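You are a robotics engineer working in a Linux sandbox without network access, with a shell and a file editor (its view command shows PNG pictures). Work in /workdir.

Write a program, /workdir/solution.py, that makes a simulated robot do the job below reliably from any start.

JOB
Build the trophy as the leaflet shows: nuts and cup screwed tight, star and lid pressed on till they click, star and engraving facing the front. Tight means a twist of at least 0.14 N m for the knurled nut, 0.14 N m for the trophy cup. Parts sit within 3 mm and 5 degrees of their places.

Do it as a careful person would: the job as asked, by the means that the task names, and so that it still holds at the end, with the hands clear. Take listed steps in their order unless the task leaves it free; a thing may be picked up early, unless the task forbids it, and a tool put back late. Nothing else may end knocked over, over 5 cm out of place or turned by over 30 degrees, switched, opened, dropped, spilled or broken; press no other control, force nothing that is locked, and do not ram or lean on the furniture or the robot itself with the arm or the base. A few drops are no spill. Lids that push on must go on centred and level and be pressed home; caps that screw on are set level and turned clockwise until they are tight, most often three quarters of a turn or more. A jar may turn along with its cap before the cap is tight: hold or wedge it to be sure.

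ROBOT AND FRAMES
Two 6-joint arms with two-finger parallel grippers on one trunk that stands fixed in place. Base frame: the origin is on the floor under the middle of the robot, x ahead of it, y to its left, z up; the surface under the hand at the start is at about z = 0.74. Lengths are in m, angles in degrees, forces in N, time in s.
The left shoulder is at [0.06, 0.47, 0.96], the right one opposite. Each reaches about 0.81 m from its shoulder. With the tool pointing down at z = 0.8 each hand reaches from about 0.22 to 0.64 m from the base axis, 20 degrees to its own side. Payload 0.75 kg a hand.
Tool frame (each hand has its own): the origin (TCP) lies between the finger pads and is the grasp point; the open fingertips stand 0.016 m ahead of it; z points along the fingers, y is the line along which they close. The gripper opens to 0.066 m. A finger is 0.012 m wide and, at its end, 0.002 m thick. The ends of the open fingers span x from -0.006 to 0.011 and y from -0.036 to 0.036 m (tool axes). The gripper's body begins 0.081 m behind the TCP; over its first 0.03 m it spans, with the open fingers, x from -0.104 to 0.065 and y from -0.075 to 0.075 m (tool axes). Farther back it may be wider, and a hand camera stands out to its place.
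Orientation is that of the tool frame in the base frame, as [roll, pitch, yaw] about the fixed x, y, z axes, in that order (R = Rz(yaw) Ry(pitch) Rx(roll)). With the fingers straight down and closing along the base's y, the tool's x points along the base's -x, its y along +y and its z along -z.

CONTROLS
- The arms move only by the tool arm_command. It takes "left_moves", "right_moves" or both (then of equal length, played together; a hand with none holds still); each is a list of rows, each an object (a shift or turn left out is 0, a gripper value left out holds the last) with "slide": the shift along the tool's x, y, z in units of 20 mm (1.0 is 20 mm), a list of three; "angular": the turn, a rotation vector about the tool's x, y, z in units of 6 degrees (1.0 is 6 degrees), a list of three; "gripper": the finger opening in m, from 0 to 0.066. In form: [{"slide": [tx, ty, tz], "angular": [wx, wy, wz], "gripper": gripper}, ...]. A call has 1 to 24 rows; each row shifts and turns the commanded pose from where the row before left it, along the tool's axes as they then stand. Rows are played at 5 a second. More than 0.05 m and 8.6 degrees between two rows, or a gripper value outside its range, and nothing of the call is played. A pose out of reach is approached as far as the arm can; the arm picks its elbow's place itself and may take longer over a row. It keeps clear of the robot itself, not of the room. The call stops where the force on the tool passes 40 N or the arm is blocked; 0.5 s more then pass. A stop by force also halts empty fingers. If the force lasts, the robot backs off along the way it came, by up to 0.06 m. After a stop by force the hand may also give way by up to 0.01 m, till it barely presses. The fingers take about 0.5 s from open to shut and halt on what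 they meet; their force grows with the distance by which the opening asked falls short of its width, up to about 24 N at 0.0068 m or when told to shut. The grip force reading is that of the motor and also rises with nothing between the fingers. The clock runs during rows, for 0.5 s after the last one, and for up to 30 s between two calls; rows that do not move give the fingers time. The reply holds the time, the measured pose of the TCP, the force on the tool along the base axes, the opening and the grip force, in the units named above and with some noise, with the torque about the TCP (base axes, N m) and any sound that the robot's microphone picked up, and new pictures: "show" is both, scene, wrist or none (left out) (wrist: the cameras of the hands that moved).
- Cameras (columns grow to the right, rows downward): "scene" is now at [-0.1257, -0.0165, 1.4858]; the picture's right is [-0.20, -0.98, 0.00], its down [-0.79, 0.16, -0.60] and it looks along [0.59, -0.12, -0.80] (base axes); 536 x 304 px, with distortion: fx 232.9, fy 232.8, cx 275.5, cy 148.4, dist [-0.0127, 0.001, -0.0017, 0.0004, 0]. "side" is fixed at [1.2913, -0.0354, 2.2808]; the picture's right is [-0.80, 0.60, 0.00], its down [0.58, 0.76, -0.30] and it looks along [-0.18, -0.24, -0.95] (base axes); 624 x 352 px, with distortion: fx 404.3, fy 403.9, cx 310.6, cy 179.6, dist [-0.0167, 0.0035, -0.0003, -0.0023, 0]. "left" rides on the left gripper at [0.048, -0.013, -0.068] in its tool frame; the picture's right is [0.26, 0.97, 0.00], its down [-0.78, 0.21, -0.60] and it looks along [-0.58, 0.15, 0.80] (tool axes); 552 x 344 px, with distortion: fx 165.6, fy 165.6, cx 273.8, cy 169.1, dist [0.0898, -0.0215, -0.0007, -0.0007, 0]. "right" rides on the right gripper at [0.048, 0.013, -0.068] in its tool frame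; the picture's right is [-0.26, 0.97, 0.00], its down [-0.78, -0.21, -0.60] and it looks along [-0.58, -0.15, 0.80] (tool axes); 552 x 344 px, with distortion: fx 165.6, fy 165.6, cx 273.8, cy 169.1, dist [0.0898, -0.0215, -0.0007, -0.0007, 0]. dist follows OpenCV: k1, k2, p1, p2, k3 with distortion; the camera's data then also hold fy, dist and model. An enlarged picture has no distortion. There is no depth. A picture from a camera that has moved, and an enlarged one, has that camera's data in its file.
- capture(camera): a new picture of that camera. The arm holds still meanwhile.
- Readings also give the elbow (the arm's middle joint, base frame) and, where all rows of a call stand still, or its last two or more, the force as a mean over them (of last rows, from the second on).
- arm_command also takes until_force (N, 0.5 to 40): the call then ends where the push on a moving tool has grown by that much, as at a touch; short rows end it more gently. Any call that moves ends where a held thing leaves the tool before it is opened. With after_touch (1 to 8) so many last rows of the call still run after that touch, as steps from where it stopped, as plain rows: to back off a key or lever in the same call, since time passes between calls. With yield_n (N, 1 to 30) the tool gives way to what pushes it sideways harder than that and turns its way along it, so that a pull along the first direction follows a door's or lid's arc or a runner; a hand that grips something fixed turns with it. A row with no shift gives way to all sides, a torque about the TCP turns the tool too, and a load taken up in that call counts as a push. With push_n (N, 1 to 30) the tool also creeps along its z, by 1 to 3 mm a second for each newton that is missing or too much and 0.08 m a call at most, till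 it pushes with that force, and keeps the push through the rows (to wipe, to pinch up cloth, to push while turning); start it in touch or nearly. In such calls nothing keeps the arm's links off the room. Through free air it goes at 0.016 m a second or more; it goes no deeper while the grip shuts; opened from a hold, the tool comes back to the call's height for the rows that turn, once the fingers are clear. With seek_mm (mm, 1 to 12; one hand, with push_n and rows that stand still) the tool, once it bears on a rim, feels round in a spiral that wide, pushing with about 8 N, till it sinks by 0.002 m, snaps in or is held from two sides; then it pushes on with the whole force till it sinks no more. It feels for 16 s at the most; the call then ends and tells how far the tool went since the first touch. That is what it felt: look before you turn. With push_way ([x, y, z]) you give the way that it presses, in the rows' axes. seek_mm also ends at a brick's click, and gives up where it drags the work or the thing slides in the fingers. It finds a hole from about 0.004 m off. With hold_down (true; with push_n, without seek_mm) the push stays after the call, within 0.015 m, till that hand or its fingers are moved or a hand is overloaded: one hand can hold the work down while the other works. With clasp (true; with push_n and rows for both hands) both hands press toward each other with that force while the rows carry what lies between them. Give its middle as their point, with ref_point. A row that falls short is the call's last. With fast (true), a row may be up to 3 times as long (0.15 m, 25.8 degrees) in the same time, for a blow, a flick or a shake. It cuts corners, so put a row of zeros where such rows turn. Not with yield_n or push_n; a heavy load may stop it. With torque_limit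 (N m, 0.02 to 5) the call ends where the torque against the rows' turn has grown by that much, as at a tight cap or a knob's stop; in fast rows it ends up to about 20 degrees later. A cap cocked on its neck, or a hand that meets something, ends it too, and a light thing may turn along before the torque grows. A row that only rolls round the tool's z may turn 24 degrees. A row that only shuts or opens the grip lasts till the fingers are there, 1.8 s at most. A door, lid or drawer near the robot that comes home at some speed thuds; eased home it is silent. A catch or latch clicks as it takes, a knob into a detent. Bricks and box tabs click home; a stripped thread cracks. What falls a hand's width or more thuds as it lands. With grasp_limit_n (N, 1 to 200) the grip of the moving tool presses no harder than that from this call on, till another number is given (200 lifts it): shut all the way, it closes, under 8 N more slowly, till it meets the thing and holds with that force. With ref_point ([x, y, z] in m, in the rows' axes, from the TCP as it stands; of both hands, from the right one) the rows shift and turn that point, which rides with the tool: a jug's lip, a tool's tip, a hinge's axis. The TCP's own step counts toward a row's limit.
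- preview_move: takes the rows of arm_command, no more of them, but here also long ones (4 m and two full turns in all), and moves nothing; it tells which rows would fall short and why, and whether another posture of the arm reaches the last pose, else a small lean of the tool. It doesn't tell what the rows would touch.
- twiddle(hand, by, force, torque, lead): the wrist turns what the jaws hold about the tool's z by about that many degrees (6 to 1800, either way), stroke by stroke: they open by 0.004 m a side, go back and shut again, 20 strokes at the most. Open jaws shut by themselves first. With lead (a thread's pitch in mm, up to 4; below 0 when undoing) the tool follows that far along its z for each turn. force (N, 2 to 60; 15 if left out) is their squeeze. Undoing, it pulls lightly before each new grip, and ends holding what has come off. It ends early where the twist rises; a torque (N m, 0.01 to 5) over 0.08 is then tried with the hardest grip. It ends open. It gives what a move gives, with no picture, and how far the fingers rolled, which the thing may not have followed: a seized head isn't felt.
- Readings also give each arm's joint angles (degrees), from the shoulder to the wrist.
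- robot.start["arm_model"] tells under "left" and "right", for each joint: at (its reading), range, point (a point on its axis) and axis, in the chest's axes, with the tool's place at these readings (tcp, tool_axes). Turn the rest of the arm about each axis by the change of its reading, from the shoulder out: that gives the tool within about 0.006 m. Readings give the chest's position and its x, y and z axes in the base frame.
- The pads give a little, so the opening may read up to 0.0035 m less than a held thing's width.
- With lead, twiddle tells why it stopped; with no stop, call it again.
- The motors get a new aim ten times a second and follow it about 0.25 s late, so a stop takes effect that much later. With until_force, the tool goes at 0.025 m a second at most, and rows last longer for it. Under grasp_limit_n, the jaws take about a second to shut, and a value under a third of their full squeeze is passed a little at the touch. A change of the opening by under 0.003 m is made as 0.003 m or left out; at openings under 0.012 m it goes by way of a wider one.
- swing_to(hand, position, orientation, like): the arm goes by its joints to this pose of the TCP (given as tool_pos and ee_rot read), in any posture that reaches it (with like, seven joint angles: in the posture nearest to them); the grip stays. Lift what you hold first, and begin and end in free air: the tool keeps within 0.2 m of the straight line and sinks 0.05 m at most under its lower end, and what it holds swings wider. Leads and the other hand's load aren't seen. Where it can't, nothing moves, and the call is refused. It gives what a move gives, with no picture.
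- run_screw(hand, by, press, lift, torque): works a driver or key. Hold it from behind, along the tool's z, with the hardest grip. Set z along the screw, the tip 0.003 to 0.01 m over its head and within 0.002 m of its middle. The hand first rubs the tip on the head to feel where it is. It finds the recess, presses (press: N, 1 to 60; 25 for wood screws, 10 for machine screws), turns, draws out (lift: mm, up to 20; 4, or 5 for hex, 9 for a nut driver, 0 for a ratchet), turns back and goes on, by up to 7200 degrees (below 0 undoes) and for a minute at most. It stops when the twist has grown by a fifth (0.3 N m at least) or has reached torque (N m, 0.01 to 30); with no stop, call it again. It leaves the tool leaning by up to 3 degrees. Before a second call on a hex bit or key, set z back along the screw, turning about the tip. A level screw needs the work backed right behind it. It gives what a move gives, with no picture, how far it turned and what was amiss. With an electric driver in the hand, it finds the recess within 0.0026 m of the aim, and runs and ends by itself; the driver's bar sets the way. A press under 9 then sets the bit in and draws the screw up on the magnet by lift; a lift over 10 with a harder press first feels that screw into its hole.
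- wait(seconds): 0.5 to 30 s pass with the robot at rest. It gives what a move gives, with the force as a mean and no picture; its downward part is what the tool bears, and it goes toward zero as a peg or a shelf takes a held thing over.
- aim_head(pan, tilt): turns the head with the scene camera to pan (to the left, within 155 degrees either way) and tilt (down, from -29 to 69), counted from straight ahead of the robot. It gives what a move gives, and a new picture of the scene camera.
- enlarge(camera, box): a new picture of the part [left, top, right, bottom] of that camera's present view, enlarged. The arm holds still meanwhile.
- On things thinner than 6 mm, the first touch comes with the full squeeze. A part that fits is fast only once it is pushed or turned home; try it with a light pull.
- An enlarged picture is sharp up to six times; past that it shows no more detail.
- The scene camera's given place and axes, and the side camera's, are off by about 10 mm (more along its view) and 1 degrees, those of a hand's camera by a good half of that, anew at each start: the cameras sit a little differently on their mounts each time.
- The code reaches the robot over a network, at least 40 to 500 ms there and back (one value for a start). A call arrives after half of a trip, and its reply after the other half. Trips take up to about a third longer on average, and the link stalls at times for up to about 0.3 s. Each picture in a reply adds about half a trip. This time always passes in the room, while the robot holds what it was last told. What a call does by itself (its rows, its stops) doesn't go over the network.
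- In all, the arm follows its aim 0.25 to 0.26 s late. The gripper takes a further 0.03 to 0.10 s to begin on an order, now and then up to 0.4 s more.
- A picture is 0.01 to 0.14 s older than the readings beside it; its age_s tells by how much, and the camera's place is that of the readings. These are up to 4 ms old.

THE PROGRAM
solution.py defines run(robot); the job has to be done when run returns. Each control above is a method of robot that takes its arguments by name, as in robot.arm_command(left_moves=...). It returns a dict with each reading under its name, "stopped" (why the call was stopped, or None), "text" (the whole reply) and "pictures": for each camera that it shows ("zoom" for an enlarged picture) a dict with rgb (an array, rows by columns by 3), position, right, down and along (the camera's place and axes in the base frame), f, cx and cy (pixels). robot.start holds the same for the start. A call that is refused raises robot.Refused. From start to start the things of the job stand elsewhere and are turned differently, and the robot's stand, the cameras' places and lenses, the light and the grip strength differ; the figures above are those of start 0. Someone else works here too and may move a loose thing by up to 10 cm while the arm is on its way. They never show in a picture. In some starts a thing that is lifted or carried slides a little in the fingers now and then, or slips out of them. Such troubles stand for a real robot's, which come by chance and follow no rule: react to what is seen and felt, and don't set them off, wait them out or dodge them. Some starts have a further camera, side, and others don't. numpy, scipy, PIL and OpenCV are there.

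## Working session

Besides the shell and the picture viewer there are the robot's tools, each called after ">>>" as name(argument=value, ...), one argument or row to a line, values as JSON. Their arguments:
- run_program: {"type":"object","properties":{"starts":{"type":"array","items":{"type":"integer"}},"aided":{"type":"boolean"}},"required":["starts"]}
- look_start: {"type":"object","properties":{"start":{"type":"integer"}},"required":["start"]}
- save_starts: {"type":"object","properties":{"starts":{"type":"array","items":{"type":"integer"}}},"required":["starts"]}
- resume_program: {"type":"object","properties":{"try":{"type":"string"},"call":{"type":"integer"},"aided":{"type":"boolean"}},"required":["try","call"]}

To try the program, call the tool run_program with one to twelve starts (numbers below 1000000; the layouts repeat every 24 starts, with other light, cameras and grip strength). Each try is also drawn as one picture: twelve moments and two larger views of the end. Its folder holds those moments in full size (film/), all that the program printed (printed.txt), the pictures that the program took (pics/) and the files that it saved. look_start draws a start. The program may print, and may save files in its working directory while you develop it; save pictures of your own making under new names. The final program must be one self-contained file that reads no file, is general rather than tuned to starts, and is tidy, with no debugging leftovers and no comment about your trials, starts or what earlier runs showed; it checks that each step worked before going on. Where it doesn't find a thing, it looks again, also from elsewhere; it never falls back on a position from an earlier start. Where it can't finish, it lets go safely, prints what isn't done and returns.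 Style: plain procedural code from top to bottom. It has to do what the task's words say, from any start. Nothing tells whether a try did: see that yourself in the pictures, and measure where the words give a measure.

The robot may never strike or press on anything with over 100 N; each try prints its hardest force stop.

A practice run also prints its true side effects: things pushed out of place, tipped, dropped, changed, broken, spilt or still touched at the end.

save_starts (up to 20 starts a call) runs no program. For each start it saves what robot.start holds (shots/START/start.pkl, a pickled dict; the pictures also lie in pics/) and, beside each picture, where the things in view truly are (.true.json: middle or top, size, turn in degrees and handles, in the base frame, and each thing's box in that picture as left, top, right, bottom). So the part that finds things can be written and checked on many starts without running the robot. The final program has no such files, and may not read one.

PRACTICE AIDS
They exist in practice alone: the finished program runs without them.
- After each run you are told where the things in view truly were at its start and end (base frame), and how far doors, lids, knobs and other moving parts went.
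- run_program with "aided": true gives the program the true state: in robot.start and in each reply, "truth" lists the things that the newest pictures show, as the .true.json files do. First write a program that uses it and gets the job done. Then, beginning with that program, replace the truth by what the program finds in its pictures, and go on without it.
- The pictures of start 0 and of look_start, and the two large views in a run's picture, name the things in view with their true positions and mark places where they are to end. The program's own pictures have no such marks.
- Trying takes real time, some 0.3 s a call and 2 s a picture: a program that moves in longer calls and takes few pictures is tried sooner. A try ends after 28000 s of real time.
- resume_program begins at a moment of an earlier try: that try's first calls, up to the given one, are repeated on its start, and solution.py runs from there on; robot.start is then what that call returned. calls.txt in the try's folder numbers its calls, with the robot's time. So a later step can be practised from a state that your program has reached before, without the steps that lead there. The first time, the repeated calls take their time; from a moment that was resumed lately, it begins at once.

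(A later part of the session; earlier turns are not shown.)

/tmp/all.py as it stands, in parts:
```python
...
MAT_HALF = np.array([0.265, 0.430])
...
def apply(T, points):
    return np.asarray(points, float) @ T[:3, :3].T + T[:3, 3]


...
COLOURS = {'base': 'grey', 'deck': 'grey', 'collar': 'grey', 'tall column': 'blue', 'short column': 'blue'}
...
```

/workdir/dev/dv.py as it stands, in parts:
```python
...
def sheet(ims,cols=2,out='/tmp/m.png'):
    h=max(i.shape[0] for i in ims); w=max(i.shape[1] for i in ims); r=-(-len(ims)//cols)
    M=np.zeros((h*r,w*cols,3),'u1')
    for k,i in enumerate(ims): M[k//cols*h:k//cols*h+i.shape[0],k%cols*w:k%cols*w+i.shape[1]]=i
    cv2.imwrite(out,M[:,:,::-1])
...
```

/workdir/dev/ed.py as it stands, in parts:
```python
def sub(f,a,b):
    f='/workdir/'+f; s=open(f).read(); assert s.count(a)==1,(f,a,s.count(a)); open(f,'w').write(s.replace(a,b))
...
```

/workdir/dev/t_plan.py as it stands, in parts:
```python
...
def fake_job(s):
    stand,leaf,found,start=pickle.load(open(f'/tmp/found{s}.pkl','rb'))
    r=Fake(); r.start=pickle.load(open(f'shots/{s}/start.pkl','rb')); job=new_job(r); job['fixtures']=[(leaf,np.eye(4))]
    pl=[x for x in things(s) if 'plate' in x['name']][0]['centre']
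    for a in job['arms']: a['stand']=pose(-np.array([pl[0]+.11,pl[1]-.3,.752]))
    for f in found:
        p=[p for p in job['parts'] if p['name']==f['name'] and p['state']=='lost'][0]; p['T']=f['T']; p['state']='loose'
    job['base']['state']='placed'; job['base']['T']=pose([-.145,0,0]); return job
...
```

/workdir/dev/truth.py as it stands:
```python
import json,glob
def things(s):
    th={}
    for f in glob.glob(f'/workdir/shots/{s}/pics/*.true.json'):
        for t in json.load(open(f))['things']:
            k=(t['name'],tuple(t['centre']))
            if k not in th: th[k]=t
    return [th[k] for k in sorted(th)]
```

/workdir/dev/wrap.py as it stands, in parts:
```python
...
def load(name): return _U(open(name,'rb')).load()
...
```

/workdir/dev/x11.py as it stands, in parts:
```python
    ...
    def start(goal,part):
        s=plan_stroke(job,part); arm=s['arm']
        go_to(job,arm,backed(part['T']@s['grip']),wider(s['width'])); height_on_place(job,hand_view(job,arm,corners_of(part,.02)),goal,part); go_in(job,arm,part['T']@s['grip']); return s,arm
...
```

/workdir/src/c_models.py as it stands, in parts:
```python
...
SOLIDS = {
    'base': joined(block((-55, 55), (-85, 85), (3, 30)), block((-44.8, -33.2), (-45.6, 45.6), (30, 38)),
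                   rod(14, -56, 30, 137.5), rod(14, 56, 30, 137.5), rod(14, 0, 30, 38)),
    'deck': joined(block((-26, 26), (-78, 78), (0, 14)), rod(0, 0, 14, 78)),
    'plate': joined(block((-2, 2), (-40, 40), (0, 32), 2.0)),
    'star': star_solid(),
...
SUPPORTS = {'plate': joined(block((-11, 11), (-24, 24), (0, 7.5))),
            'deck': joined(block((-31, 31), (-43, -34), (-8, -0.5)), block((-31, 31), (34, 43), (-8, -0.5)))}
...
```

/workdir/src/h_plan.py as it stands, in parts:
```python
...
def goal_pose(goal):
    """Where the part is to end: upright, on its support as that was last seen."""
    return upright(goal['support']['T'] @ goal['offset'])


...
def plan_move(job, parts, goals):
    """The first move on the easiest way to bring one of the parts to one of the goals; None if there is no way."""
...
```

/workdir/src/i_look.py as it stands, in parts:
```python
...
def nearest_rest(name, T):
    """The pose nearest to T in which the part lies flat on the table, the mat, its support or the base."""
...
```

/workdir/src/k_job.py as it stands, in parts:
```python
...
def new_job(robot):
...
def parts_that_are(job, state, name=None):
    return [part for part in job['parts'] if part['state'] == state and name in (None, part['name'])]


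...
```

```bash
cd /workdir; grep -E "PROFILE| P |LADDER|twist|STOPPED|SOUND|height_on_place calls|stroke" runs/030_start9/log.txt | cut -c1-220
```

```text
 422   839    19   plan_stroke calls 0 t1 == stroke right az79 ln44 q[31,54,45,41,56,-64] 70 cost 7.4
 424   848    27   height_on_place calls 0 t0 nut -0.15 at [ 1.7  0.2 -0.2  0.  -0.   0. ] TRUE [([0.5, 0.285, 0.758], -90.0, 0), ([0.574, -0.024, 0.884], 47.0, 0)]
 426   853    31 == PROFILE 0.034
 428   856    39 P 3 turned 3.3 width 33.1 ff 0.2 w [26.5  14.4  -0.5  -0.06  0.35  0.29] tz 0.40 lag [ 0.16 -2.59 -0.19 -0.16 -0.01  0.14]
 429   857    49 P 6 turned 6.3 width 33.1 ff 0.1 w [26.5  15.5  -1.6  -0.03  0.33  0.22] tz 0.35 lag [ 0.21 -2.31 -0.71 -0.34  0.2   0.34]
 430   859    59 P 9 turned 9.2 width 33.1 ff 0.1 w [25.   14.8  -2.   -0.06  0.35  0.19] tz 0.31 lag [ 0.27 -2.44 -0.35 -0.23 -0.29  0.17]
 431   860    70 P 12 turned 12.1 width 33.1 ff 0.0 w [24.7  14.2  -1.7  -0.06  0.3   0.24] tz 0.35 lag [ 0.19 -2.28 -0.6  -0.08 -0.09  0.24]
 432   862    80 P 15 turned 15.2 width 33.3 ff 0.4 w [ 6.9   5.5  -4.6   0.16 -0.23 -0.21] tz -0.18 lag [ 0.22 -2.19 -0.85 -0.47  0.23  0.6 ]
 433   864    90 P 18 turned 17.9 width 33.1 ff 0.1 w [22.8  13.8  -1.   -0.05  0.32  0.22] tz 0.31 lag [ 0.2  -2.4  -0.35 -0.09 -0.12  0.48]
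 434   865    99 P 21 turned 21.0 width 33.1 ff 0.0 w [22.6  14.6  -3.6  -0.13  0.36  0.19] tz 0.27 lag [ 0.21 -2.31 -0.54 -0.44 -0.07  0.63]
 435   867   110 P 24 turned 24.0 width 33.1 ff 0.0 w [21.7  13.5  -2.2  -0.13  0.38  0.18] tz 0.25 lag [ 0.21 -2.5  -0.02  0.04 -0.66 -0.06]
 436   868   122 P 27 turned 27.2 width 33.1 ff 0.1 w [21.2  13.6  -1.8  -0.14  0.38  0.13] tz 0.18 lag [ 0.04 -2.41 -0.24  0.54 -0.18 -0.5 ]
 437   870   133 P 30 turned 29.8 width 33.3 ff 0.0 w [21.1  14.5  -2.   -0.13  0.34  0.12] tz 0.15 lag [ 0.11 -2.6   0.2   0.12 -0.74  0.1 ]
 438   871   143 P 33 turned 33.0 width 33.3 ff 0.1 w [ 1.7   1.8  -5.3   0.31 -0.28 -0.11] tz -0.11 lag [ 0.19 -2.32 -0.46 -0.32 -0.14  0.24]
 439   873   153 P 36 turned 35.9 width 33.3 ff 0.2 w [16.   11.6  -2.5  -0.04  0.12  0.02] tz 0.05 lag [ 0.2  -2.39 -0.28 -0.22 -0.31  0.28]
 440   874   156 P 39 turned 39.0 width 33.3 ff 0.1 w [10.2   8.4  -3.9   0.18 -0.15 -0.02] tz -0.02 lag [ 0.1  -2.33 -0.32  0.03 -0.24 -0.02]
 441   876   162 P 42 turned 41.8 width 33.3 ff 0.0 w [-11.8  -10.4    2.5    0.11   0.     0.06] tz 0.07 lag [ 0.06  0.21 -1.4   0.18  0.44 -0.06]
 442   877   171 P 45 turned 44.9 width 33.1 ff 0.0 w [-16.1  -17.5    1.9    0.28  -0.14   0.1 ] tz 0.12 lag [ 0.14  0.09 -1.1  -0.24  0.17  0.21]
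 444   880   181   height_on_place calls 0 t0 nut 0.03 at [ 1.9  0.3  0.   0.  -0.   0. ] TRUE [([0.5, 0.285, 0.758], -90.0, 0), ([0.574, -0.024, 0.884], 47.0, 0)]
 444   880   181 == PROFILE 0
 446   883   191 P 3 turned 2.5 width 22.3 ff 32.9 w [26.1  14.1  -1.3  -0.05  0.23  0.37] tz 0.49 lag [ 0.25 -2.44 -0.16 -0.47 -0.35  1.06]
 447   884   197 P 6 turned 5.6 width 22.3 ff 32.7 w [25.2  13.8  -0.6  -0.07  0.23  0.44] tz 0.57 lag [ 0.24 -2.28 -0.33 -0.31 -0.2   0.98]
 448   886   204 P 9 turned 8.6 width 22.6 ff 33.4 w [24.3  13.9  -1.2  -0.06  0.26  0.43] tz 0.55 lag [ 0.22 -2.22 -0.37 -0.18 -0.17  0.87]
 449   887   211 P 12 turned 11.5 width 22.6 ff 32.8 w [23.2  13.5  -1.   -0.04  0.28  0.38] tz 0.49 lag [ 0.24 -2.3  -0.18 -0.08 -0.47  0.75]
 450   889   219 P 15 turned 14.7 width 22.9 ff 33.3 w [21.2  11.8   0.4  -0.27  0.28  0.42] tz 0.51 lag [ 0.18 -2.1  -0.68 -0.33  0.16  1.02]
 451   890   226 P 18 turned 17.8 width 22.9 ff 33.3 w [22.3  12.4  -2.   -0.07  0.43  0.34] tz 0.43 lag [ 0.2  -2.24 -0.3  -0.19 -0.25  0.59]
 452   892   233 P 21 turned 20.7 width 22.9 ff 33.3 w [22.6  14.7  -1.8  -0.02  0.45  0.3 ] tz 0.38 lag [ 0.21 -2.28 -0.19 -0.2  -0.37  0.63]
 453   894   240 P 24 turned 24.0 width 22.6 ff 32.7 w [18.7  12.4  -1.5  -0.03  0.32  0.17] tz 0.23 lag [ 0.21 -2.1  -0.52 -0.31 -0.11  0.44]
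 454   895   248 P 27 turned 27.1 width 22.3 ff 33.6 w [21.2  14.3  -0.3  -0.09  0.42  0.18] tz 0.24 lag [ 0.19 -2.16 -0.41 -0.2  -0.16  0.13]
 455   897   255 P 30 turned 30.1 width 22.3 ff 32.5 w [20.1  14.7  -2.2  -0.14  0.42  0.1 ] tz 0.15 lag [ 0.26 -2.18 -0.35 -0.67 -0.21  0.45]
 456   898   263 P 33 turned 33.2 width 22.0 ff 33.2 w [14.6   9.4  -3.5   0.15  0.19  0.11] tz 0.14 lag [ 0.16 -1.98 -0.79 -0.1   0.29 -0.01]
 457   900   269 P 36 turned 35.7 width 22.0 ff 33.4 w [17.7  13.4  -2.6  -0.16  0.27  0.13] tz 0.16 lag [ 0.18 -1.97 -0.75 -0.14  0.14  0.68]
 458   901   275 P 39 turned 38.4 width 22.0 ff 33.4 w [14.5  11.1  -3.   -0.09 -0.05  0.12] tz 0.14 lag [ 0.26 -1.91 -0.85 -0.76  0.24  1.5 ]
 459   903   281 P 42 turned 41.5 width 22.3 ff 33.7 w [-18.9  -18.4    2.9    0.24  -0.3    0.19] tz 0.20 lag [ 0.14  0.56 -1.47 -0.01  0.25  0.89]
 460   904   287 P 45 turned 44.6 width 22.3 ff 33.0 w [-17.   -17.1    2.2    0.29  -0.32   0.23] tz 0.25 lag [ 0.22  0.61 -1.61 -0.57  0.38  1.06]
 462   908   298   height_on_place calls 0 t0 nut -0.22 at [ 1.7  0.2 -0.2 -0.   0.   0. ] TRUE [([0.5, 0.285, 0.758], -90.0, 0), ([0.574, -0.024, 0.884], 42.0, 0)]
 462   908   298 == PROFILE 0
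 466   913   310 P 3 turned 2.5 width 22.0 ff 31.9 w [24.8  13.3   0.5  -0.19  0.24  0.43] tz 0.56 lag [ 0.11 -2.32 -0.28  0.06 -0.26  0.79]
 467   914   317 P 6 turned 5.3 width 22.0 ff 33.1 w [25.2  13.4  -1.   -0.15  0.25  0.46] tz 0.58 lag [ 0.13 -2.47  0.05  0.04 -0.55  0.87]
 468   916   325 P 9 turned 8.4 width 22.3 ff 32.3 w [24.4  13.4  -1.4  -0.05  0.27  0.48] tz 0.59 lag [ 0.12 -2.39 -0.09  0.05 -0.37  0.75]
 469   918   332 P 12 turned 11.6 width 22.6 ff 32.7 w [25.6  15.3  -2.2  -0.13  0.29  0.47] tz 0.58 lag [ 0.11 -2.14 -0.64 -0.33  0.12  1.07]
 470   919   338 P 15 turned 14.5 width 22.6 ff 33.0 w [24.5  15.6  -0.9  -0.19  0.25  0.38] tz 0.47 lag [ 0.12 -2.26 -0.35 -0.26 -0.14  1.02]
 471   921   344 P 18 turned 17.9 width 22.6 ff 33.1 w [22.9  14.6  -0.8  -0.25  0.3   0.33] tz 0.42 lag [ 0.11 -2.06 -0.76 -0.27  0.23  0.72]
 472   922   350 P 21 turned 20.6 width 22.9 ff 33.3 w [21.8  14.7  -1.1  -0.29  0.31  0.32] tz 0.39 lag [ 0.17 -2.16 -0.63 -0.7   0.17  1.29]
 473   924   356 P 24 turned 23.6 width 22.9 ff 32.8 w [20.7  12.8  -1.3  -0.06  0.36  0.29] tz 0.36 lag [ 0.2  -2.37 -0.05 -0.3  -0.5   0.7 ]
 474   925   362 P 27 turned 27.1 width 22.6 ff 33.3 w [21.3  13.5  -2.   -0.09  0.46  0.25] tz 0.32 lag [ 0.14 -2.08 -0.6  -0.02 -0.    0.01]
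 475   927   368 P 30 turned 29.9 width 22.6 ff 33.6 w [21.   14.8  -2.2  -0.11  0.39  0.14] tz 0.20 lag [ 0.25 -2.05 -0.64 -0.62 -0.2   0.69]
 476   928   375 P 33 turned 32.9 width 22.3 ff 33.0 w [18.   13.7  -0.7  -0.23  0.43  0.05] tz 0.09 lag [ 0.21 -2.15 -0.35 -0.32 -0.47  0.31]
 477   930   382 P 36 turned 35.7 width 22.0 ff 33.3 w [ 9.7   6.4  -4.    0.28 -0.22 -0.03] tz -0.01 lag [ 0.24 -2.17 -0.3  -0.56 -0.48  0.77]
 478   931   388 P 39 turned 38.8 width 22.0 ff 33.5 w [13.8  10.3  -3.7   0.21 -0.1   0.15] tz 0.17 lag [ 0.16 -2.06 -0.58 -0.13 -0.03  0.42]
 479   933   395 P 42 turned 41.6 width 22.0 ff 33.1 w [-3.4  -4.5  -9.6   0.35 -0.36  0.14] tz 0.15 lag [ 0.1  -2.01 -1.53  0.11  0.56  0.52]
 480   934   403 P 45 turned 44.5 width 22.3 ff 33.4 w [-19.8  -19.3    4.7    0.28  -0.28   0.34] tz 0.36 lag [ 0.07  0.56 -1.17  0.17  0.06  0.68]
 482   938   419   height_on_place calls 0 t0 nut -0.08 at [ 1.4 -0.4 -0.1  0.   0.   0. ] TRUE [([0.5, 0.285, 0.758], -90.0, 0), ([0.573, -0.024, 0.884], 40.0, 0)]
 482   938   419 == LADDER 0.02
 486   943   442 STOPPED stopped in row 3 (right hand): the torque grew by the amount asked; the commanded pose is now the measured one
 487   944   447   twist False 45 moved [ 0.2 -1.1 -0.1 -0.7 -0.7 -5.1] width 22.0 w [-15.2  -10.    -2.3    0.24   0.04   0.11]
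 488   947   459   firm_stroke calls 6 t40 True [-0.5  0.3 -1.9 -0.2  0.2 -0.1]
 489   947   461   height_on_place calls 0 t0 nut -0.06 at [ 1.2 -0.4 -0.1 -0.   0.   0. ] TRUE [([0.5, 0.285, 0.758], -90.0, 0), ([0.573, -0.024, 0.884], 40.0, 0)]
 489   947   461 == LADDER 0.05
 492   951   477 STOPPED stopped in row 3 (right hand): the torque grew by the amount asked; the commanded pose is now the measured one
 493   952   480   twist False 45 moved [-0.7  1.1  0.1 -0.7 -0.4 -6.3] width 22.0 w [-20.5  -12.7   -5.6    0.42  -0.15  -0.12]
 494   954   490   firm_stroke calls 5 t29 True [-0.   0.3 -2.  -0.2  0.3  0.4]
 495   954   493   height_on_place calls 0 t0 nut -0.08 at [ 1.  -0.1 -0.1  0.   0.   0.1] TRUE [([0.5, 0.285, 0.758], -90.0, 0), ([0.573, -0.024, 0.884], 39.0, 0)]
 495   954   493 == LADDER 0.1
 497   957   507 STOPPED stopped in row 3 (right hand): the torque grew by the amount asked; the commanded pose is now the measured one
 498   958   512   twist False 45 moved [-0.1  0.5  0.1 -0.4 -0.4 -6.2] width 22.0 w [ 1.9   0.9  -2.9   0.13  0.44  0.37]
 499   960   519   firm_stroke calls 4 t26 True [ 0.3 -0.5 -2.2 -0.2 -0.   0. ]
 500   960   521   height_on_place calls 0 t0 nut -0.21 at [ 1.1 -0.7 -0.2  0.   0.   0.1] TRUE [([0.5, 0.285, 0.758], -90.0, 0), ([0.573, -0.024, 0.884], 38.0, 0)]
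 500   960   521 == LADDER empty 0.02
 503   967   563   twist True 45 moved [  0.3  -0.6  -1.1  -0.1   0.  -44.9] width 33.9 w [-14.7  -15.7    1.8    0.3   -0.3    0.13]
 504   969   573   firm_stroke calls 4 t52 False [-1.2 -0.2 -1.1  0.2 -0.  -0.1]
 504   969   573 == LADDER empty 0.05
 508   976   604   twist True 45 moved [  1.3   0.   -2.   -0.2   0.3 -45.2] width 33.9 w [-17.1  -16.7    2.8    0.34  -0.15   0.08]
 509   978   612   firm_stroke calls 5 t39 False [-0.9  0.4 -1.9 -0.3  0.2  0.1]
```

```bash
cd /workdir
cat dev/t_plan.py; cat dev/ed.py; cat dev/looks.py | head -40; ls /tmp/found*.pkl; ls runs/028_start*/state*; ls shots
```

```text
from dv import *
from truth import things
class Fake: pass
def true_pose(t,m):
    n=NAMES[t['name']]
    R=spin(2,(t['yaw']+90)*DEG)@spin(1,t['tilt']*DEG)
    return n,R
def fake_job(s):
    stand,leaf,found,start=pickle.load(open(f'/tmp/found{s}.pkl','rb'))
    r=Fake(); r.start=pickle.load(open(f'shots/{s}/start.pkl','rb')); job=new_job(r); job['fixtures']=[(leaf,np.eye(4))]
    pl=[x for x in things(s) if 'plate' in x['name']][0]['centre']
    for a in job['arms']: a['stand']=pose(-np.array([pl[0]+.11,pl[1]-.3,.752]))
    for f in found:
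        p=[p for p in job['parts'] if p['name']==f['name'] and p['state']=='lost'][0]; p['T']=f['T']; p['state']='loose'
    job['base']['state']='placed'; job['base']['T']=pose([-.145,0,0]); return job
def describe(arm,tool):
    z=tool[:3,2]; q=joints_for(arm,tool)/DEG
    return 'az%d ln%d%s'%(np.degrees(np.arctan2(z[1],z[0])),np.degrees(np.arccos(-z[2])),' UP' if tool[2,0]>0.05 else '')+' q'+str(q.round().astype(int).tolist()).replace(' ','')
def plan_all(job,verbose=True):
    out=[]
    for name,*_ in STEPS:
        for n in range(8):
            goals=[g for g in job['goals'] if g['name']==name and not g['done']]
            if not goals: break
            t=time.time(); m=plan_move(job,[p for p in job['parts'] if p['name']==name and p['state']=='loose'],goals); t=time.time()-t
            if m is None: print('  NO PLAN',name); out.append('NO '+name); break
            arm,part=m['arm'],m['part']; a=part['T']@m['grip']; T=m['rest']@m['turn']; b=T@m['grip']; msg=''
            t2=time.time()
            for other in job['arms']:
                if other is not arm: other['q']=solve_joints(other,pose([0.28,0.52*SIDE[other['hand']],1.05],np.diag([-1,1,-1])))[0]
            c=route(job,arm,joints_for(arm,backed(a)),wider(m['width'])); msg+=' r%s'%(c and len(c))
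            arm['q']=joints_for(arm,shifted(a,LIFT*UP)); arm['held']=part; part['state']='held'; part['in hand']=inverse(m['grip'])
            c=route(job,arm,joints_for(arm,shifted(b,UP*(m['goal']['entry']+.012 if m['goal'] else LIFT))),m['width']); msg+=' r%s'%(c and len(c))
            arm['q']=joints_for(arm,backed(b)); arm['held']=None
            if verbose: print(' ',name,arm['hand'][0],'%.1f'%m['cost'],'t%.1f+%.1f'%(t,time.time()-t2),'h%d'%(apply(m['grip'],PAD)[2]*1000),describe(arm,a),'->',describe(arm,b),'' if m['goal'] else 'RELAY %s t%d'%((T[:2,3]*1000).round(),tilt_of(T)/DEG),msg)
            out.append('%s%s%.1f%s'%(name[:4],arm['hand'][0].upper() if m['goal'] else '~',m['cost'],' NOROUTE' if 'None' in msg else ''))
            part['T']=m['rest']; part['state']='placed' if m['goal'] else 'loose'
            if m['goal']: m['goal']['done']=True
        for g in job['goals']:
            if g['name']==name and not g['done']:
                p=[p for p in job['parts'] if p['name']==name and p['state']=='loose'][0]; p['T']=goal_pose(g); p['state']='placed'; g['done']=True
    return out
if __name__=='__main__':
    for s in [int(a) for a in sys.argv[1:]]:
        t=time.time(); print(s,' '.join(plan_all(fake_job(s),len(sys.argv)<4)),'%.0fs'%(time.time()-t))
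def sub(f,a,b):
    f='/workdir/'+f; s=open(f).read(); assert s.count(a)==1,(f,a,s.count(a)); open(f,'w').write(s.replace(a,b))
def put(f,name,text):
    """replace top-level function `name` by text"""
    import re
    f='/workdir/'+f; s=open(f).read(); a=s.index('def %s('%name); m=re.search(r'\n\n\n(?=\S)|\n\n\n$',s[a:]); b=a+m.end() if m else len(s)
    open(f,'w').write(s[:a]+(text.strip('\n')+'\n\n\n' if text else '')+s[b:])
def add(f,text):
    f='/workdir/'+f; s=open(f).read().rstrip('\n'); open(f,'w').write(s+'\n\n\n'+text.strip('\n')+'\n\n\n')
from dv import *
import pickle
class _U(pickle.Unpickler):
    def persistent_load(s,k): return SOLIDS[k]
def load(name): return _U(open(name,'rb')).load()
def load_look(f):
    job,hand,views,truth=load(f); arm=[a for a in job['arms'] if a['hand']==hand][0]; out=[]
    for v in views:
        rgb=cv2.imdecode(v['rgb'],1); R=v['T'][:3,:3]
        w=make_view({'rgb':rgb,'f':v['f'],'cx':v['centre'][0],'cy':v['centre'][1],'right':R[:,0],'down':R[:,1],'along':R[:,2],'position':v['T'][:3,3]})
        w['screens']=fingers_at(v['T']@inverse(arm['mount']),arm['width']); w['sure']=v['sure']; out.append(w)
    return job,arm,out,truth
/tmp/found0.pkl
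/tmp/found1.pkl
/tmp/found10.pkl
/tmp/found11.pkl
/tmp/found12.pkl
/tmp/found13.pkl
/tmp/found3.pkl
/tmp/found4.pkl
/tmp/found5.pkl
/tmp/found6.pkl
/tmp/found7.pkl
/tmp/found8.pkl
runs/028_start14/state_0041_prepared.pkl
runs/028_start15/state_0041_prepared.pkl
runs/028_start16/state_0042_prepared.pkl
runs/028_start17/state_0041_prepared.pkl
runs/028_start18/state_0041_prepared.pkl
runs/028_start19/state_0041_prepared.pkl
runs/028_start2/state_0041_prepared.pkl
0
1
10
11
12
13
14
15
16
17
18
19
2
3
4
5
6
7
8
9
```

```bash
cd /workdir; cat src/e_find.py; grep -n "^def " src/b_geom.py src/d_vision.py; cat dev/t_find.py
```

```text
# ---------------------------------------------------------------- finding the parts

COLOURS = {'base': 'grey', 'deck': 'grey', 'collar': 'grey', 'tall column': 'blue', 'short column': 'blue'}
# The ways in which a part can rest, as tilt and roll in degrees; the rare ones only come about by a fall.
USUAL_RESTS = {'star': [(100, 0), (0, 0)], 'cup': [(0, 0), (78, 0)], 'tall column': [(0, 0), (90, 0)],
               'short column': [(0, 0), (90, 0)]}
RARE_RESTS = {'star': [(80, 90)], 'cup': [(180, 0)], 'lid': [(128, 0)], 'nut': [(90, 0)], 'foot': [(180, 0)],
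              'riser': [(180, 0), (90, 0)], 'collar': [(90, 0)], 'plate': [(90, 0)]}
MAT = joined(block(MAT_HALF[0] * np.array([-1000, 1000]), MAT_HALF[1] * np.array([-1000, 1000]), (-40, 0), 50))


def colour_classes(view):
    """Sorts the pixels by their hue beside the mat's: ground (mat or wood), gold, blue, grey and glare."""
    pixels = np.dstack(np.meshgrid(np.arange(view['size'][0]), np.arange(view['size'][1])))
    spots = on_plane(view, pixels, 0)[..., :2]
    on_mat = np.all(np.abs(spots) < MAT_HALF - 3 * MM, axis=2)
    colour = cv2.GaussianBlur(view['colour'], (0, 0), 0.7)
    reference = np.median(colour[view['red']], axis=0) if view['red'].sum() > 500 else np.array([3.2, 0.55, 0.06])
    light, redness, yellowness = np.moveaxis(colour - reference, 2, 0)
    wood = ~on_mat & (np.abs(redness + yellowness) < 0.17) & (yellowness > 0) & (yellowness < 0.45)
    red = (redness > -0.27) & (np.abs(yellowness) < 0.2)
    pale = (redness <= -0.27) & (np.abs(yellowness) < 0.25) & ~wood
    table = np.all((spots > [-0.55, -0.62]) & (spots < [0.3, 0.62]), axis=2) & view['rgb'].any(2)
    return {'ground': wood | red, 'gold': table & (yellowness >= 0.2) & ~(wood | pale), 'grey': table & pale,
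            'blue': table & (yellowness < -0.25), 'glare': pale & (light > 0.45)}


def rests(name, spot):
    """Orientations in which the part may lie near the spot: (rotation, leans on the mat's rim, is rare)."""
    flat = []
    for rare, table in enumerate((USUAL_RESTS.get(name, [(0, 0)]), RARE_RESTS.get(name, []))):
        for tilt, roll in table:
            alike = tilt in (0, 180) and name in ROUND
            half = tilt == 0 or name in REVERSIBLE
            yaws = [0] if alike else np.arange(0, 180 if half else 360, 12)
            flat += [(spin(2, yaw * DEG) @ spin(1, tilt * DEG) @ spin(2, roll * DEG), False, rare) for yaw in yaws]
    over = np.abs(spot[:2]) - MAT_HALF
    if abs(over.max()) > SOLIDS[name]['radius'] + 20 * MM or name in ('base', 'deck', 'plate'):
        return flat
    hinge = np.cross(UP, np.eye(3)[over.argmax()] * np.sign(spot[over.argmax()]))
    return flat + [(turn(hinge * lean * DEG) @ R, True, rare) for R, _, rare in flat for lean in (14, 28, 40)
                   if not rare and (lean < 30 or R[2, 2] > 0.9)]


def on_sight_line(view, pixel, solid, R, level):
    """The pose that puts the solid's middle at the pixel and its lowest point at the level."""
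    offsets = (solid['corners'] - solid['middle']) @ R.T
    return pose(on_plane(view, pixel, level - offsets[:, 2].min()) - R @ solid['middle'], R)


def rested(view, pixel, name, R, leaning):
    """Where on the pixel's line of sight the part can rest in this orientation, or None."""
    solid = SOLIDS[name]
    T = on_sight_line(view, pixel, solid, R, DECK_REST if name == 'deck' else 0)
    if not leaning and np.all(np.abs(apply(T, solid['middle'])[:2]) < MAT_HALF + 3 * MM):
        return T
    T = on_sight_line(view, pixel, solid, R, TABLE_Z)
    gap = depth_outside(MAT, apply(T, solid['skin'])).min()
    return T if gap > -4 * MM and (gap < 3 * MM or not leaning) else None


def evidence_for(view, evidence, solid, T):
    """The area, in square millimetres, over which the evidence speaks for the solid, and its share of the outline."""
    pixels = project(view, apply(T, solid['corners']))
    part, slices = window(view, pixels.min(0) - 1, pixels.max(0) + 2)
    if part['size'].min() < 3:
        return 0.0, 0.0
    values = evidence[slices][silhouette(part, [(solid, T)]) > 0]
    pixel_size = (apply(T, solid['middle']) - view['T'][:3, 3]) @ view['T'][:3, 2] / view['f'] / MM
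    return values.sum() * pixel_size ** 2, values.sum() / max(np.count_nonzero(values), 0.3 * len(values), 1)


def best_guess(view, evidence, box, name, others):
    """The pose of the named part that explains a patch of colour best: its outline's fill first, then its edges."""
    solid, middle = SOLIDS[name], (box[0] + box[1]) / 2
    spot = on_plane(view, middle, 0.01)
    reach = 1.2 * solid['radius'] * view['f'] / max((spot - view['T'][:3, 3]) @ view['T'][:3, 2], 0.05)
    slices = window(view, box[0] - 1.5 * reach, box[1] + 1.5 * reach)[1]
    stamp_view = dict(view, centre=view['centre'] - middle + int(reach), size=np.array([2 * int(reach) + 1] * 2))
    near = np.pad(evidence[slices], int(reach))
    guesses = []
    for R, leaning, rare in rests(name, spot):
        stamp = silhouette(stamp_view, [(solid, on_sight_line(view, middle, solid, R, 0))])
        scores = cv2.matchTemplate(near, stamp.astype(np.float32), cv2.TM_CCORR)
        _, score, _, at = cv2.minMaxLoc(scores)
        T = rested(view, np.add(at, [slices[1].start, slices[0].start]), name, R, leaning)
        if T is not None and score > 0.12 * stamp.sum():
            guesses.append((score * (0.9 if rare else 1), T, leaning, rare))
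    guesses.sort(key=lambda guess: -guess[0])
    upright = [guess for guess in guesses[5:] if tilt_of(guess[1]) < 0.1]
    best = {'score': 0.0}
    for _, T, leaning, rare in guesses[:5] + upright[:1]:
        sway = (7 if leaning else 4 if tilt_of(T) > 0.1 else 0.7) * DEG
        fit = fit_solid([view], solid, T, spread([3 * MM, 3 * MM, 0.7 * MM], [sway, sway, 8 * DEG]), others)
        area, fill = evidence_for(view, evidence, solid, fit['T'])
        chance = (0.7 if tilt_of(T) > 1 and name != 'star' else 1) * (0.9 if rare or leaning else 1)
        score = max(area, 0) ** 0.5 * max(fill, 0) * fit['share'] ** 2 * chance
        if fill > 0.4 and fit['share'] > 0.4 and score > best['score']:
            best = {'score': score, 'name': name, 'T': fit['T'], 'share': fit['share'], 'fill': fill}
    return best


def find_parts(view, names, known):
    """Looks for the named parts among the patches of colour that the known bodies don't explain."""
    classes, names, bodies, found = colour_classes(view), list(names), list(known), []
    explained = cv2.dilate(silhouette(view, known + view['screens']), np.ones((3, 3))) > 0
    for group in (['base', 'deck'], ['tall column', 'short column'], ['collar'],
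                  ['plate', 'cup', 'lid', 'foot', 'star', 'riser', 'nut']):
        own, guesses = classes[COLOURS.get(group[0], 'gold')], {}
        while set(group) & set(names):
            evidence = np.select([explained, own, classes['ground'], classes['glare']], [0, 1, -1, 0.6], -0.3)
            patches = cv2.morphologyEx((own & ~explained).astype(np.uint8), cv2.MORPH_OPEN, np.ones((2, 2)))
            patches = cv2.morphologyEx(patches, cv2.MORPH_CLOSE, np.ones((5, 5)))
            options = []
            for left, top, width, height, area in cv2.connectedComponentsWithStats(patches)[2][1:]:
                box = np.array([[left, top], [left + width, top + height]])
                size = area ** 0.5 * np.linalg.norm(on_plane(view, box.mean(0), 0) - view['T'][:3, 3]) / view['f']
                for name in sorted(set(group) & set(names)):
                    if 0.25 * SOLIDS[name]['radius'] < size < 0.25:
                        key = (name, left, top, area)
                        if key not in guesses:
                            guesses[key] = best_guess(view, evidence.astype(np.float32), box, name, bodies)
                        options.append(guesses[key])
            options = [guess for guess in options if guess['score'] > 0]
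            if not options:
                break
            best = max(options, key=lambda guess: guess['score'])
            found.append(best)
            names.remove(best['name'])
            bodies.append((SOLIDS[best['name']], best['T']))
            explained |= cv2.dilate(silhouette(view, bodies[-1:]), np.ones((5, 5))) > 0
            middle = apply(best['T'], SOLIDS[best['name']]['middle'])
            guesses = {key: guess for key, guess in guesses.items() if 'T' not in guess
                       or np.linalg.norm(apply(guess['T'], SOLIDS[guess['name']]['middle']) - middle) > 0.1}
    return found


def find_mat(view):
    """The mat's rough pose in the base frame, from the largest red patch on the table; None if there is none."""
    pixels = np.argwhere(view['red'])[:, ::-1]
    spots = on_plane(view, pixels, TABLE_HEIGHT - TABLE_Z)
    mask = np.zeros(view['red'].shape, np.uint8)
    mask[tuple(pixels[(spots[:, 0] > 0.15) & (spots[:, 0] < 1.1) & (np.abs(spots[:, 1]) < 0.8)].T[::-1])] = 1
    count, labels, stats, _ = cv2.connectedComponentsWithStats(cv2.morphologyEx(mask, cv2.MORPH_OPEN, np.ones((3, 3))))
    if count < 2:
        return None
    spots = on_plane(view, np.argwhere(labels == 1 + stats[1:, 4].argmax())[:, ::-1], TABLE_HEIGHT - TABLE_Z)
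    yaw = (cv2.minAreaRect(spots[:, :2].astype(np.float32))[2] + 45) % 90 - 45
    low, high = np.percentile(spots @ spin(2, yaw * DEG), [0.3, 99.7], axis=0)
    if abs(high[1] - low[1] - 2 * MAT_HALF[1]) > 0.08:
        return None
    return pose(spin(2, yaw * DEG) @ [low[0] + MAT_HALF[0], (low[1] + high[1]) / 2, low[2]], spin(2, yaw * DEG))


def find_leaflet(view):
    """A block round the leaflet, which stands on the mat's far half and leans back; None if it isn't seen."""
    pixels = np.argwhere(colour_classes(view)['grey'])[:, ::-1]
    spots = on_plane(view, pixels, 0)
    mask = np.zeros(view['size'][::-1], np.uint8)
    mask[tuple(pixels[(spots[:, 0] > 0) & (np.abs(spots[:, 1]) < MAT_HALF[1] + 0.03)].T[::-1])] = 1
    count, labels, stats, _ = cv2.connectedComponentsWithStats(cv2.morphologyEx(mask, cv2.MORPH_OPEN, np.ones((7, 7))))
    if count < 2:
        return None
    spots = on_plane(view, np.argwhere(labels == 1 + stats[1:, 4].argmax())[:, ::-1], 0) / MM
    front = np.percentile(spots[:, 0], 1)
    sides = np.percentile(spots[spots[:, 0] < front + 30, 1], [0, 100])
    if sides[1] - sides[0] < 200:
        return None
    upright = prism([(front - 3, 0), (front + 180, 0), (front + 180, 280), (front + 70, 280)], -sides[1], -sides[0], 5)
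    return joined(placed(upright, pose(R=spin(0, np.pi / 2))))


src/b_geom.py:3:def unit(v):
src/b_geom.py:8:def turn(rotvec):
src/b_geom.py:12:def rotvec(R):
src/b_geom.py:16:def spin(axis, angles):
src/b_geom.py:23:def pose(position=(0, 0, 0), R=np.eye(3)):
src/b_geom.py:29:def inverse(T):
src/b_geom.py:33:def apply(T, points):
src/b_geom.py:37:def shifted(T, shift):
src/b_geom.py:41:def nudged(T, step, pivot):
src/b_geom.py:47:def difference(A, B):
src/b_geom.py:52:def between(A, B, share):
src/b_geom.py:56:def least_turn(a, b):
src/b_geom.py:65:def tilt_of(T):
src/b_geom.py:69:def upright(T):
src/b_geom.py:73:def spread(shift, angle):
src/b_geom.py:78:def on_the_level(shift, angle):
src/b_geom.py:88:def convex_piece(points):
src/b_geom.py:97:def along(a, b, step):
src/b_geom.py:102:def edge_rows(points, tangent, normal_a, normal_b, sharp):
src/b_geom.py:107:def lathe(profile, bores=(), at=(0, 0, 0), sides=72):
src/b_geom.py:141:def prism(outline, low, high, step=2.5):
src/b_geom.py:170:def block(xs, ys, zs, step=2.5):
src/b_geom.py:174:def placed(solid, T):
src/b_geom.py:183:def joined(*solids):
src/b_geom.py:193:def hidden(points, eye, bodies, slack=0.4 * MM):
src/b_geom.py:217:def depth_outside(solid, points):
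src/d_vision.py:3:def make_view(picture):
src/d_vision.py:24:def project(view, points):
src/d_vision.py:29:def on_plane(view, pixels, z):
src/d_vision.py:37:def inside(view, pixels, border=2):
src/d_vision.py:41:def sample(layer, pixels):
src/d_vision.py:49:def visible_edges(view, solid, T, others=()):
src/d_vision.py:68:def edge_frames(view, rows, T):
src/d_vision.py:75:def profiles(view, rows, T, reach):
src/d_vision.py:93:def find_edges(view, rows, T, reach, count=3):
src/d_vision.py:105:def fit_pose(views, rows_of, start, covariance, pivot=None, reaches=(8, 4, 2), guess=None, worth=np.inf):
src/d_vision.py:140:def search_pose(views, rows_of, start, covariance, pivot=None, tries=1500, keep=5):
src/d_vision.py:172:def mat_rows():
src/d_vision.py:189:def body_rows(view, bodies, shown):
src/d_vision.py:198:def landmarks(view, bodies, steady):
src/d_vision.py:208:def corrected(view, correction):
src/d_vision.py:212:def register(views, bodies, steady, covariance, pivot, tries):
src/d_vision.py:221:def fit_solid(views, solid, T, covariance, others=(), tries=0, guess=None):
src/d_vision.py:236:def silhouette(view, bodies):
src/d_vision.py:245:def window(view, low, high):
src/d_vision.py:251:def stitched(pictures):
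from dv import *
from truth import things
ALL=['star','foot','foot','tall column','tall column','plate','deck','nut','nut','riser','short column','collar','cup','lid']
def survey(s):
    D=pickle.load(open(sorted(glob.glob(f'runs/*_start{s}/log.pkl'),key=lambda f:('010_' in f or '012_' in f))[-1],'rb')); P=D['scene']
    mat=find_mat(make_view(P[0])); v=corrected(make_view(stitched(P[2:])),inverse(mat))
    f=register([v],[],[],spread([.006,.006,.012],1*DEG),np.array([-.15,0,0]),3000); v2=corrected(v,f['correction'])
    stand=pose(np.r_[(v2['T']-v['T'])[:2,3],0])@inverse(mat)
    leaf=find_leaflet(v2); known=[(leaf,np.eye(4))] if leaf else []
    found=find_parts(v2,['base']+ALL,known)
    return v2,stand,f,leaf,found,D
if __name__=='__main__':
  ims=[]; S=[int(a) for a in sys.argv[1:]] or (0,1,3,4,5,6,7,8,10,11,12,13)
  for s in S:
    t=time.time(); v,stand,f,leaf,found,D=survey(s); t=time.time()-t
    th=[x for x in things(s) if x['name'] in NAMES]; pl=[x for x in th if 'plate' in x['name']][0]['centre']; m=np.array([pl[0]+.11,pl[1]-.3,.752])
    print(s,'t %.1f'%t,'reg',f['share'].round(2),'stand err',(apply(stand,m)*1000).round(),rotvec(stand[:3,:3])[2].round(3),'leaf',(leaf['corners'].min(0)*1000).round(),(leaf['corners'].max(0)*1000).round(),len(found))
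    o=[]
    for x in th:
        n=NAMES[x['name']]; c=[(np.linalg.norm(apply(g['T'],SOLIDS[n]['middle'])-(x['centre']-m)),i) for i,g in enumerate(found) if g['name']==n]
        if not c: o.append('MISSING '+n); continue
        d,i=min(c); g=found[i]; dt=tilt_of(g['T'])/DEG-x['tilt']
        if d>.003 or abs(dt)>5 or g['share']<.6 or g['fill']<.65: o.append('%s d%.1f tilt %d/%d sh%.2f fi%.2f'%(n,d*1000,tilt_of(g['T'])/DEG,x['tilt'],g['share'],g['fill']))
    print('    ','; '.join(o))
    bodies=[(SOLIDS[g['name']],g['T']) for g in found]
    ims.append(draw(v,[(visible_edges(v,S_,T,bodies),T,(0,255,0)) for S_,T in bodies],1.3)[40:560,100:1600])
    pickle.dump((stand,leaf,found,D['start']),open(f'/tmp/found{s}.pkl','wb'))
  sheet(ims[:4],1)
```

```bash
cd /workdir; cp -r src src_bak_3; ./py - <<'EOF'
from ed import *
sub('dev/t_plan.py',"def fake_job(s):\n","""def fake_job(s):
    from looks import load
    if not os.path.exists(f'/tmp/found{s}.pkl'):
        job=load(sorted(glob.glob(f'runs/*_start{s}/state_*prepared.pkl'))[-1])[0]; job['blanks']=[]
        for g,h in zip(job['goals'],new_job(type('R',(),{'start':pickle.load(open(f'shots/{s}/start.pkl','rb'))}))['goals']): g.update(offset=h['offset'],entry=h['entry'],move=None)
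        return job
""")
sub('dev/t_plan.py',"    job['base']['state']='placed';","    job['fixtures'] += [(SUPPORTS[part['name']], nearest_rest(part['name'], part['T'])) for part in parts_that_are(job, 'loose') if part['name'] in SUPPORTS]\n    job['base']['state']='placed';")
sub('dev/t_plan.py',"from truth import things\n","from truth import things\nimport os\n")
sub('dev/t_plan.py',"            t=time.time(); m=plan_move(","            if not parts_that_are(job,'loose',name): out.append('LOST '+name); break\n            t=time.time(); m=plan_move(")
sub('dev/t_plan.py',"p=[p for p in job['parts'] if p['name']==name and p['state']=='loose'][0]; p['T']=goal_pose(g)","p=[p for p in job['parts'] if p['name']==name and p['state']!='placed'][0]; p['T']=goal_pose(g)")
EOF
(OMP_NUM_THREADS=1 ./py dev/t_plan.py 0 1 2 3 4 5 6 7 8 9 > /tmp/pa.txt 2>&1 &) ; OMP_NUM_THREADS=1 ./py dev/t_plan.py 10 11 12 13 14 15 16 17 18 19 > /tmp/pb.txt 2>&1; sleep 20; cat /tmp/pa.txt /tmp/pb.txt
```

```text
  NO PLAN star
  NO PLAN riser
0 NO star footR3.5 footL4.3 tallR2.7 tallL2.9 platL5.5 deckL3.3 nutR3.1 nutL3.6 NO riser shorR2.5 collR2.3 cupR2.8 lidR2.8 40s
  NO PLAN short column
1 star~12.1 starR5.3 footR3.3 footR3.7 tallR2.0 tallL2.9 platL4.7 deckL3.1 nutR2.2 nutL3.7 riseR3.1 NO short column collR2.4 cupR3.5 lidR2.3 59s
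  NO PLAN star
  NO PLAN foot
2 NO star footL3.5 NO foot tallL2.4 tallR2.5 platL3.3 deckL2.5 nutR3.0 nutL3.1 riseR3.3 shorR2.4 collR2.3 cupR5.9 lidR2.6 54s
  NO PLAN foot
3 starL4.0 footL3.3 NO foot tallL2.1 tallR2.7 platL2.4 deckL2.2 nutL2.4 nutR3.5 riseR4.1 shorR2.8 collR2.7 cupR3.9 lidR2.9 47s
4 star~13.7 starL5.7 footR3.4 footL3.7 tallR2.2 tallL2.7 platL4.2 deckL2.7 nutR2.6 nutL3.4 riseR3.2 shorR2.3 collR2.3 cupR4.0 lidR2.4 55s
  NO PLAN star
5 NO star footL3.6 footR3.7 tallR2.6 tallR4.4 platL2.6 deckL2.3 nutL2.9 nutR3.3 riseR3.5 shorR2.5 collR2.4 cupR3.0 lidR2.8 48s
  NO PLAN star
6 NO star footR3.4 footL3.5 tallL2.3 tallR2.4 platL3.5 deckL2.5 nutR3.0 nutL3.2 riseR3.3 shorR2.3 collR2.6 cupR2.7 lidR2.6 50s
  NO PLAN short column
  NO PLAN cup
7 starL5.0 footL3.3 footR3.9 tallL2.1 tallR2.7 platL2.4 deckL2.2 nutL2.4 nutR3.5 riseR4.0 NO short column collR2.9 NO cup lidR3.0 62s
8 starL5.9 footL3.5 footR4.1 tallR2.5 tallR5.9 platL2.6 deckL2.3 nutL2.9 nutR3.3 riseR3.6 shorR2.6 collR2.4 cupR3.1 lidR2.8 45s
9 starL5.7 footL3.8 footR4.1 tallL2.3 tallL3.3 platL3.7 deckL2.5 nutR3.5 LOST nut riseR3.8 shorR2.8 collR2.8 cupR3.8 lidR3.1 28s
10 starL4.7 footR3.4 footL3.6 tallL2.4 tallR2.6 platL3.6 deckL2.5 nutR3.0 nutL3.2 riseR3.4 shorR2.3 collR2.4 cupR2.7 lidR2.6 50s
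  NO PLAN star
  NO PLAN foot
11 NO star footL3.4 NO foot tallR2.3 tallL2.4 platL3.5 deckL2.5 nutR3.0 nutL3.1 riseR3.3 shorR2.3 collR2.4 cupR5.4 lidR2.7 52s
  NO PLAN star
12 NO star footL3.4 foot~10.2 footL4.1 tallL2.6 tallR2.8 platL2.4 deckL2.2 nutL2.4 nutR3.5 riseR4.3 shorR2.9 collR2.8 cupR4.5 lidR3.0 55s
  NO PLAN star
13 NO star footL3.4 footR4.3 tallL2.6 tallR2.9 platL2.4 deckL2.2 nutL2.4 nutR3.4 riseR3.8 shorR2.8 collR2.8 cupR4.9 lidR3.0 53s
  NO PLAN star
14 NO star footL3.4 footR3.9 tallL2.2 tallL3.9 platL2.4 deckL2.2 nutL2.4 nutR3.5 riseR4.1 shorR2.8 collR2.9 cupR3.8 lidR2.9 49s
  NO PLAN star
  NO PLAN foot
15 NO star footL3.3 NO foot tallR2.6 tallL2.7 platL2.5 deckL2.2 nutL2.6 nutR3.5 riseR3.9 shorR5.2 collL2.3 cupR4.0 lidR3.0 47s
  NO PLAN star
16 NO star footR3.5 footL3.7 tallR2.2 tallL4.4 platL4.1 deckL2.7 nutR2.6 nutL3.3 riseR3.5 shorR2.2 collR2.3 cupR2.5 lidR2.5 48s
17 starL5.4 footR3.8 footL3.8 tallL2.0 tallR2.7 platL2.4 deckL2.2 nutL2.3 nutR3.5 riseL3.5 shorR2.8 collR2.7 cupR4.5 lidR3.0 50s
  NO PLAN star
18 NO star footL3.4 footR3.7 tallR2.4 tallR3.1 platL3.8 deckL2.5 nutR3.0 nutL3.3 riseR3.4 shorR2.5 collR2.3 cupR4.5 lidR2.7 47s
  NO PLAN star
19 NO star footR3.4 footL3.5 tallL2.3 tallR2.3 platL3.7 deckL2.5 nutR3.0 nutL3.2 riseR3.4 shorR2.3 collR2.4 cupR6.0 lidR2.7 51s
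```

```bash
cd /workdir; cat > dev/t_why.py <<'EOF'
from t_plan import *
def topview(job,mark=(),scale=1.0):
    W=int(1000*scale);H=int(480*scale); im=np.full((H,W,3),200,np.uint8)
    px=lambda p:np.c_[(0.5-p[:,1])*1000*scale,(0.12-p[:,0])*1000*scale].astype(np.int32)
    cv2.fillPoly(im,[px(np.array([[-1,-1],[-1,1],[1,1],[1,-1]])*MAT_HALF)],(170,90,90))
    for solid,T in job['fixtures']:
        for p in solid['pieces']: cv2.fillPoly(im,[cv2.convexHull(px(apply(T,p['corners'])))],(120,120,120))
    for part in job['parts']:
        if part['T'] is None: continue
        c={'grey':(230,230,230),'blue':(60,90,230)}.get(COLOURS.get(part['name']),(240,200,40))
        for p in SOLIDS[part['name']]['pieces']:
            h=cv2.convexHull(px(apply(part['T'],p['corners']))); cv2.fillPoly(im,[h],c); cv2.polylines(im,[h],True,(0,255,0) if part['name'] in mark else (0,0,0),1)
    return im
if __name__=='__main__':
    ims=[]
    for s in [int(a) for a in sys.argv[1:]]:
        job=fake_job(s); im=topview(job,(),0.62); cv2.putText(im,str(s),(5,25),0,.8,(0,0,0),2); ims.append(im)
    sheet(ims,3)
EOF
./py dev/t_why.py 0 1 2 3 4 5 6 7 8 9 10 11 12 13 14 15 16 17 18 19; sed -n 1,40p dev/dv.py
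```

```text
import sys, json, glob, pickle, time, os
sys.path.insert(0,'/workdir/dev')
for _f in sorted(glob.glob('/workdir/src/*.py')): exec(compile(open(_f).read(),_f,'exec'))
np.set_printoptions(precision=2, suppress=True, linewidth=170)
def loadpic(f):
    d=json.load(open(f.replace('.png','.json')))
    d={k:(np.array(v) if isinstance(v,list) else v) for k,v in d.items()}
    d['rgb']=cv2.imread(f)[:,:,::-1].copy(); return d
def draw(view,items,scale=2,text=None):
    im=cv2.resize(view['rgb'],None,fx=scale,fy=scale,interpolation=cv2.INTER_CUBIC)
    for rows,T,col in items:
        if len(rows)==0: continue
        for u in project(view,apply(T,rows[:,:3])):
            cv2.circle(im,tuple(int(x) for x in ((u+.5)*scale-.5)*16),16 if scale>1.2 else 10,col,-1,cv2.LINE_AA,4)
    if text: cv2.putText(im,text,(4,16),0,.5,(0,255,0),1,cv2.LINE_AA)
    return im
def sheet(ims,cols=2,out='/tmp/m.png'):
    h=max(i.shape[0] for i in ims); w=max(i.shape[1] for i in ims); r=-(-len(ims)//cols)
    M=np.zeros((h*r,w*cols,3),'u1')
    for k,i in enumerate(ims): M[k//cols*h:k//cols*h+i.shape[0],k%cols*w:k%cols*w+i.shape[1]]=i
    cv2.imwrite(out,M[:,:,::-1])
def d6(A,B):
    d=difference(A,B); return np.r_[d[:3]*1000,d[3:]/DEG]
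NAMES={'wide column foot':'foot','tall column':'tall column','upper deck':'deck','small riser':'riser','short column':'short column','flat collar':'collar','engraved plate':'plate','knurled nut':'nut','star ornament':'star','trophy cup':'cup','trophy lid':'lid','trophy base':'base'}
def tool_of(r,h): return pose(r[h+'_tool_pos'],Rotation.from_euler('xyz',r[h+'_ee_rot'],degrees=True).as_matrix())
```

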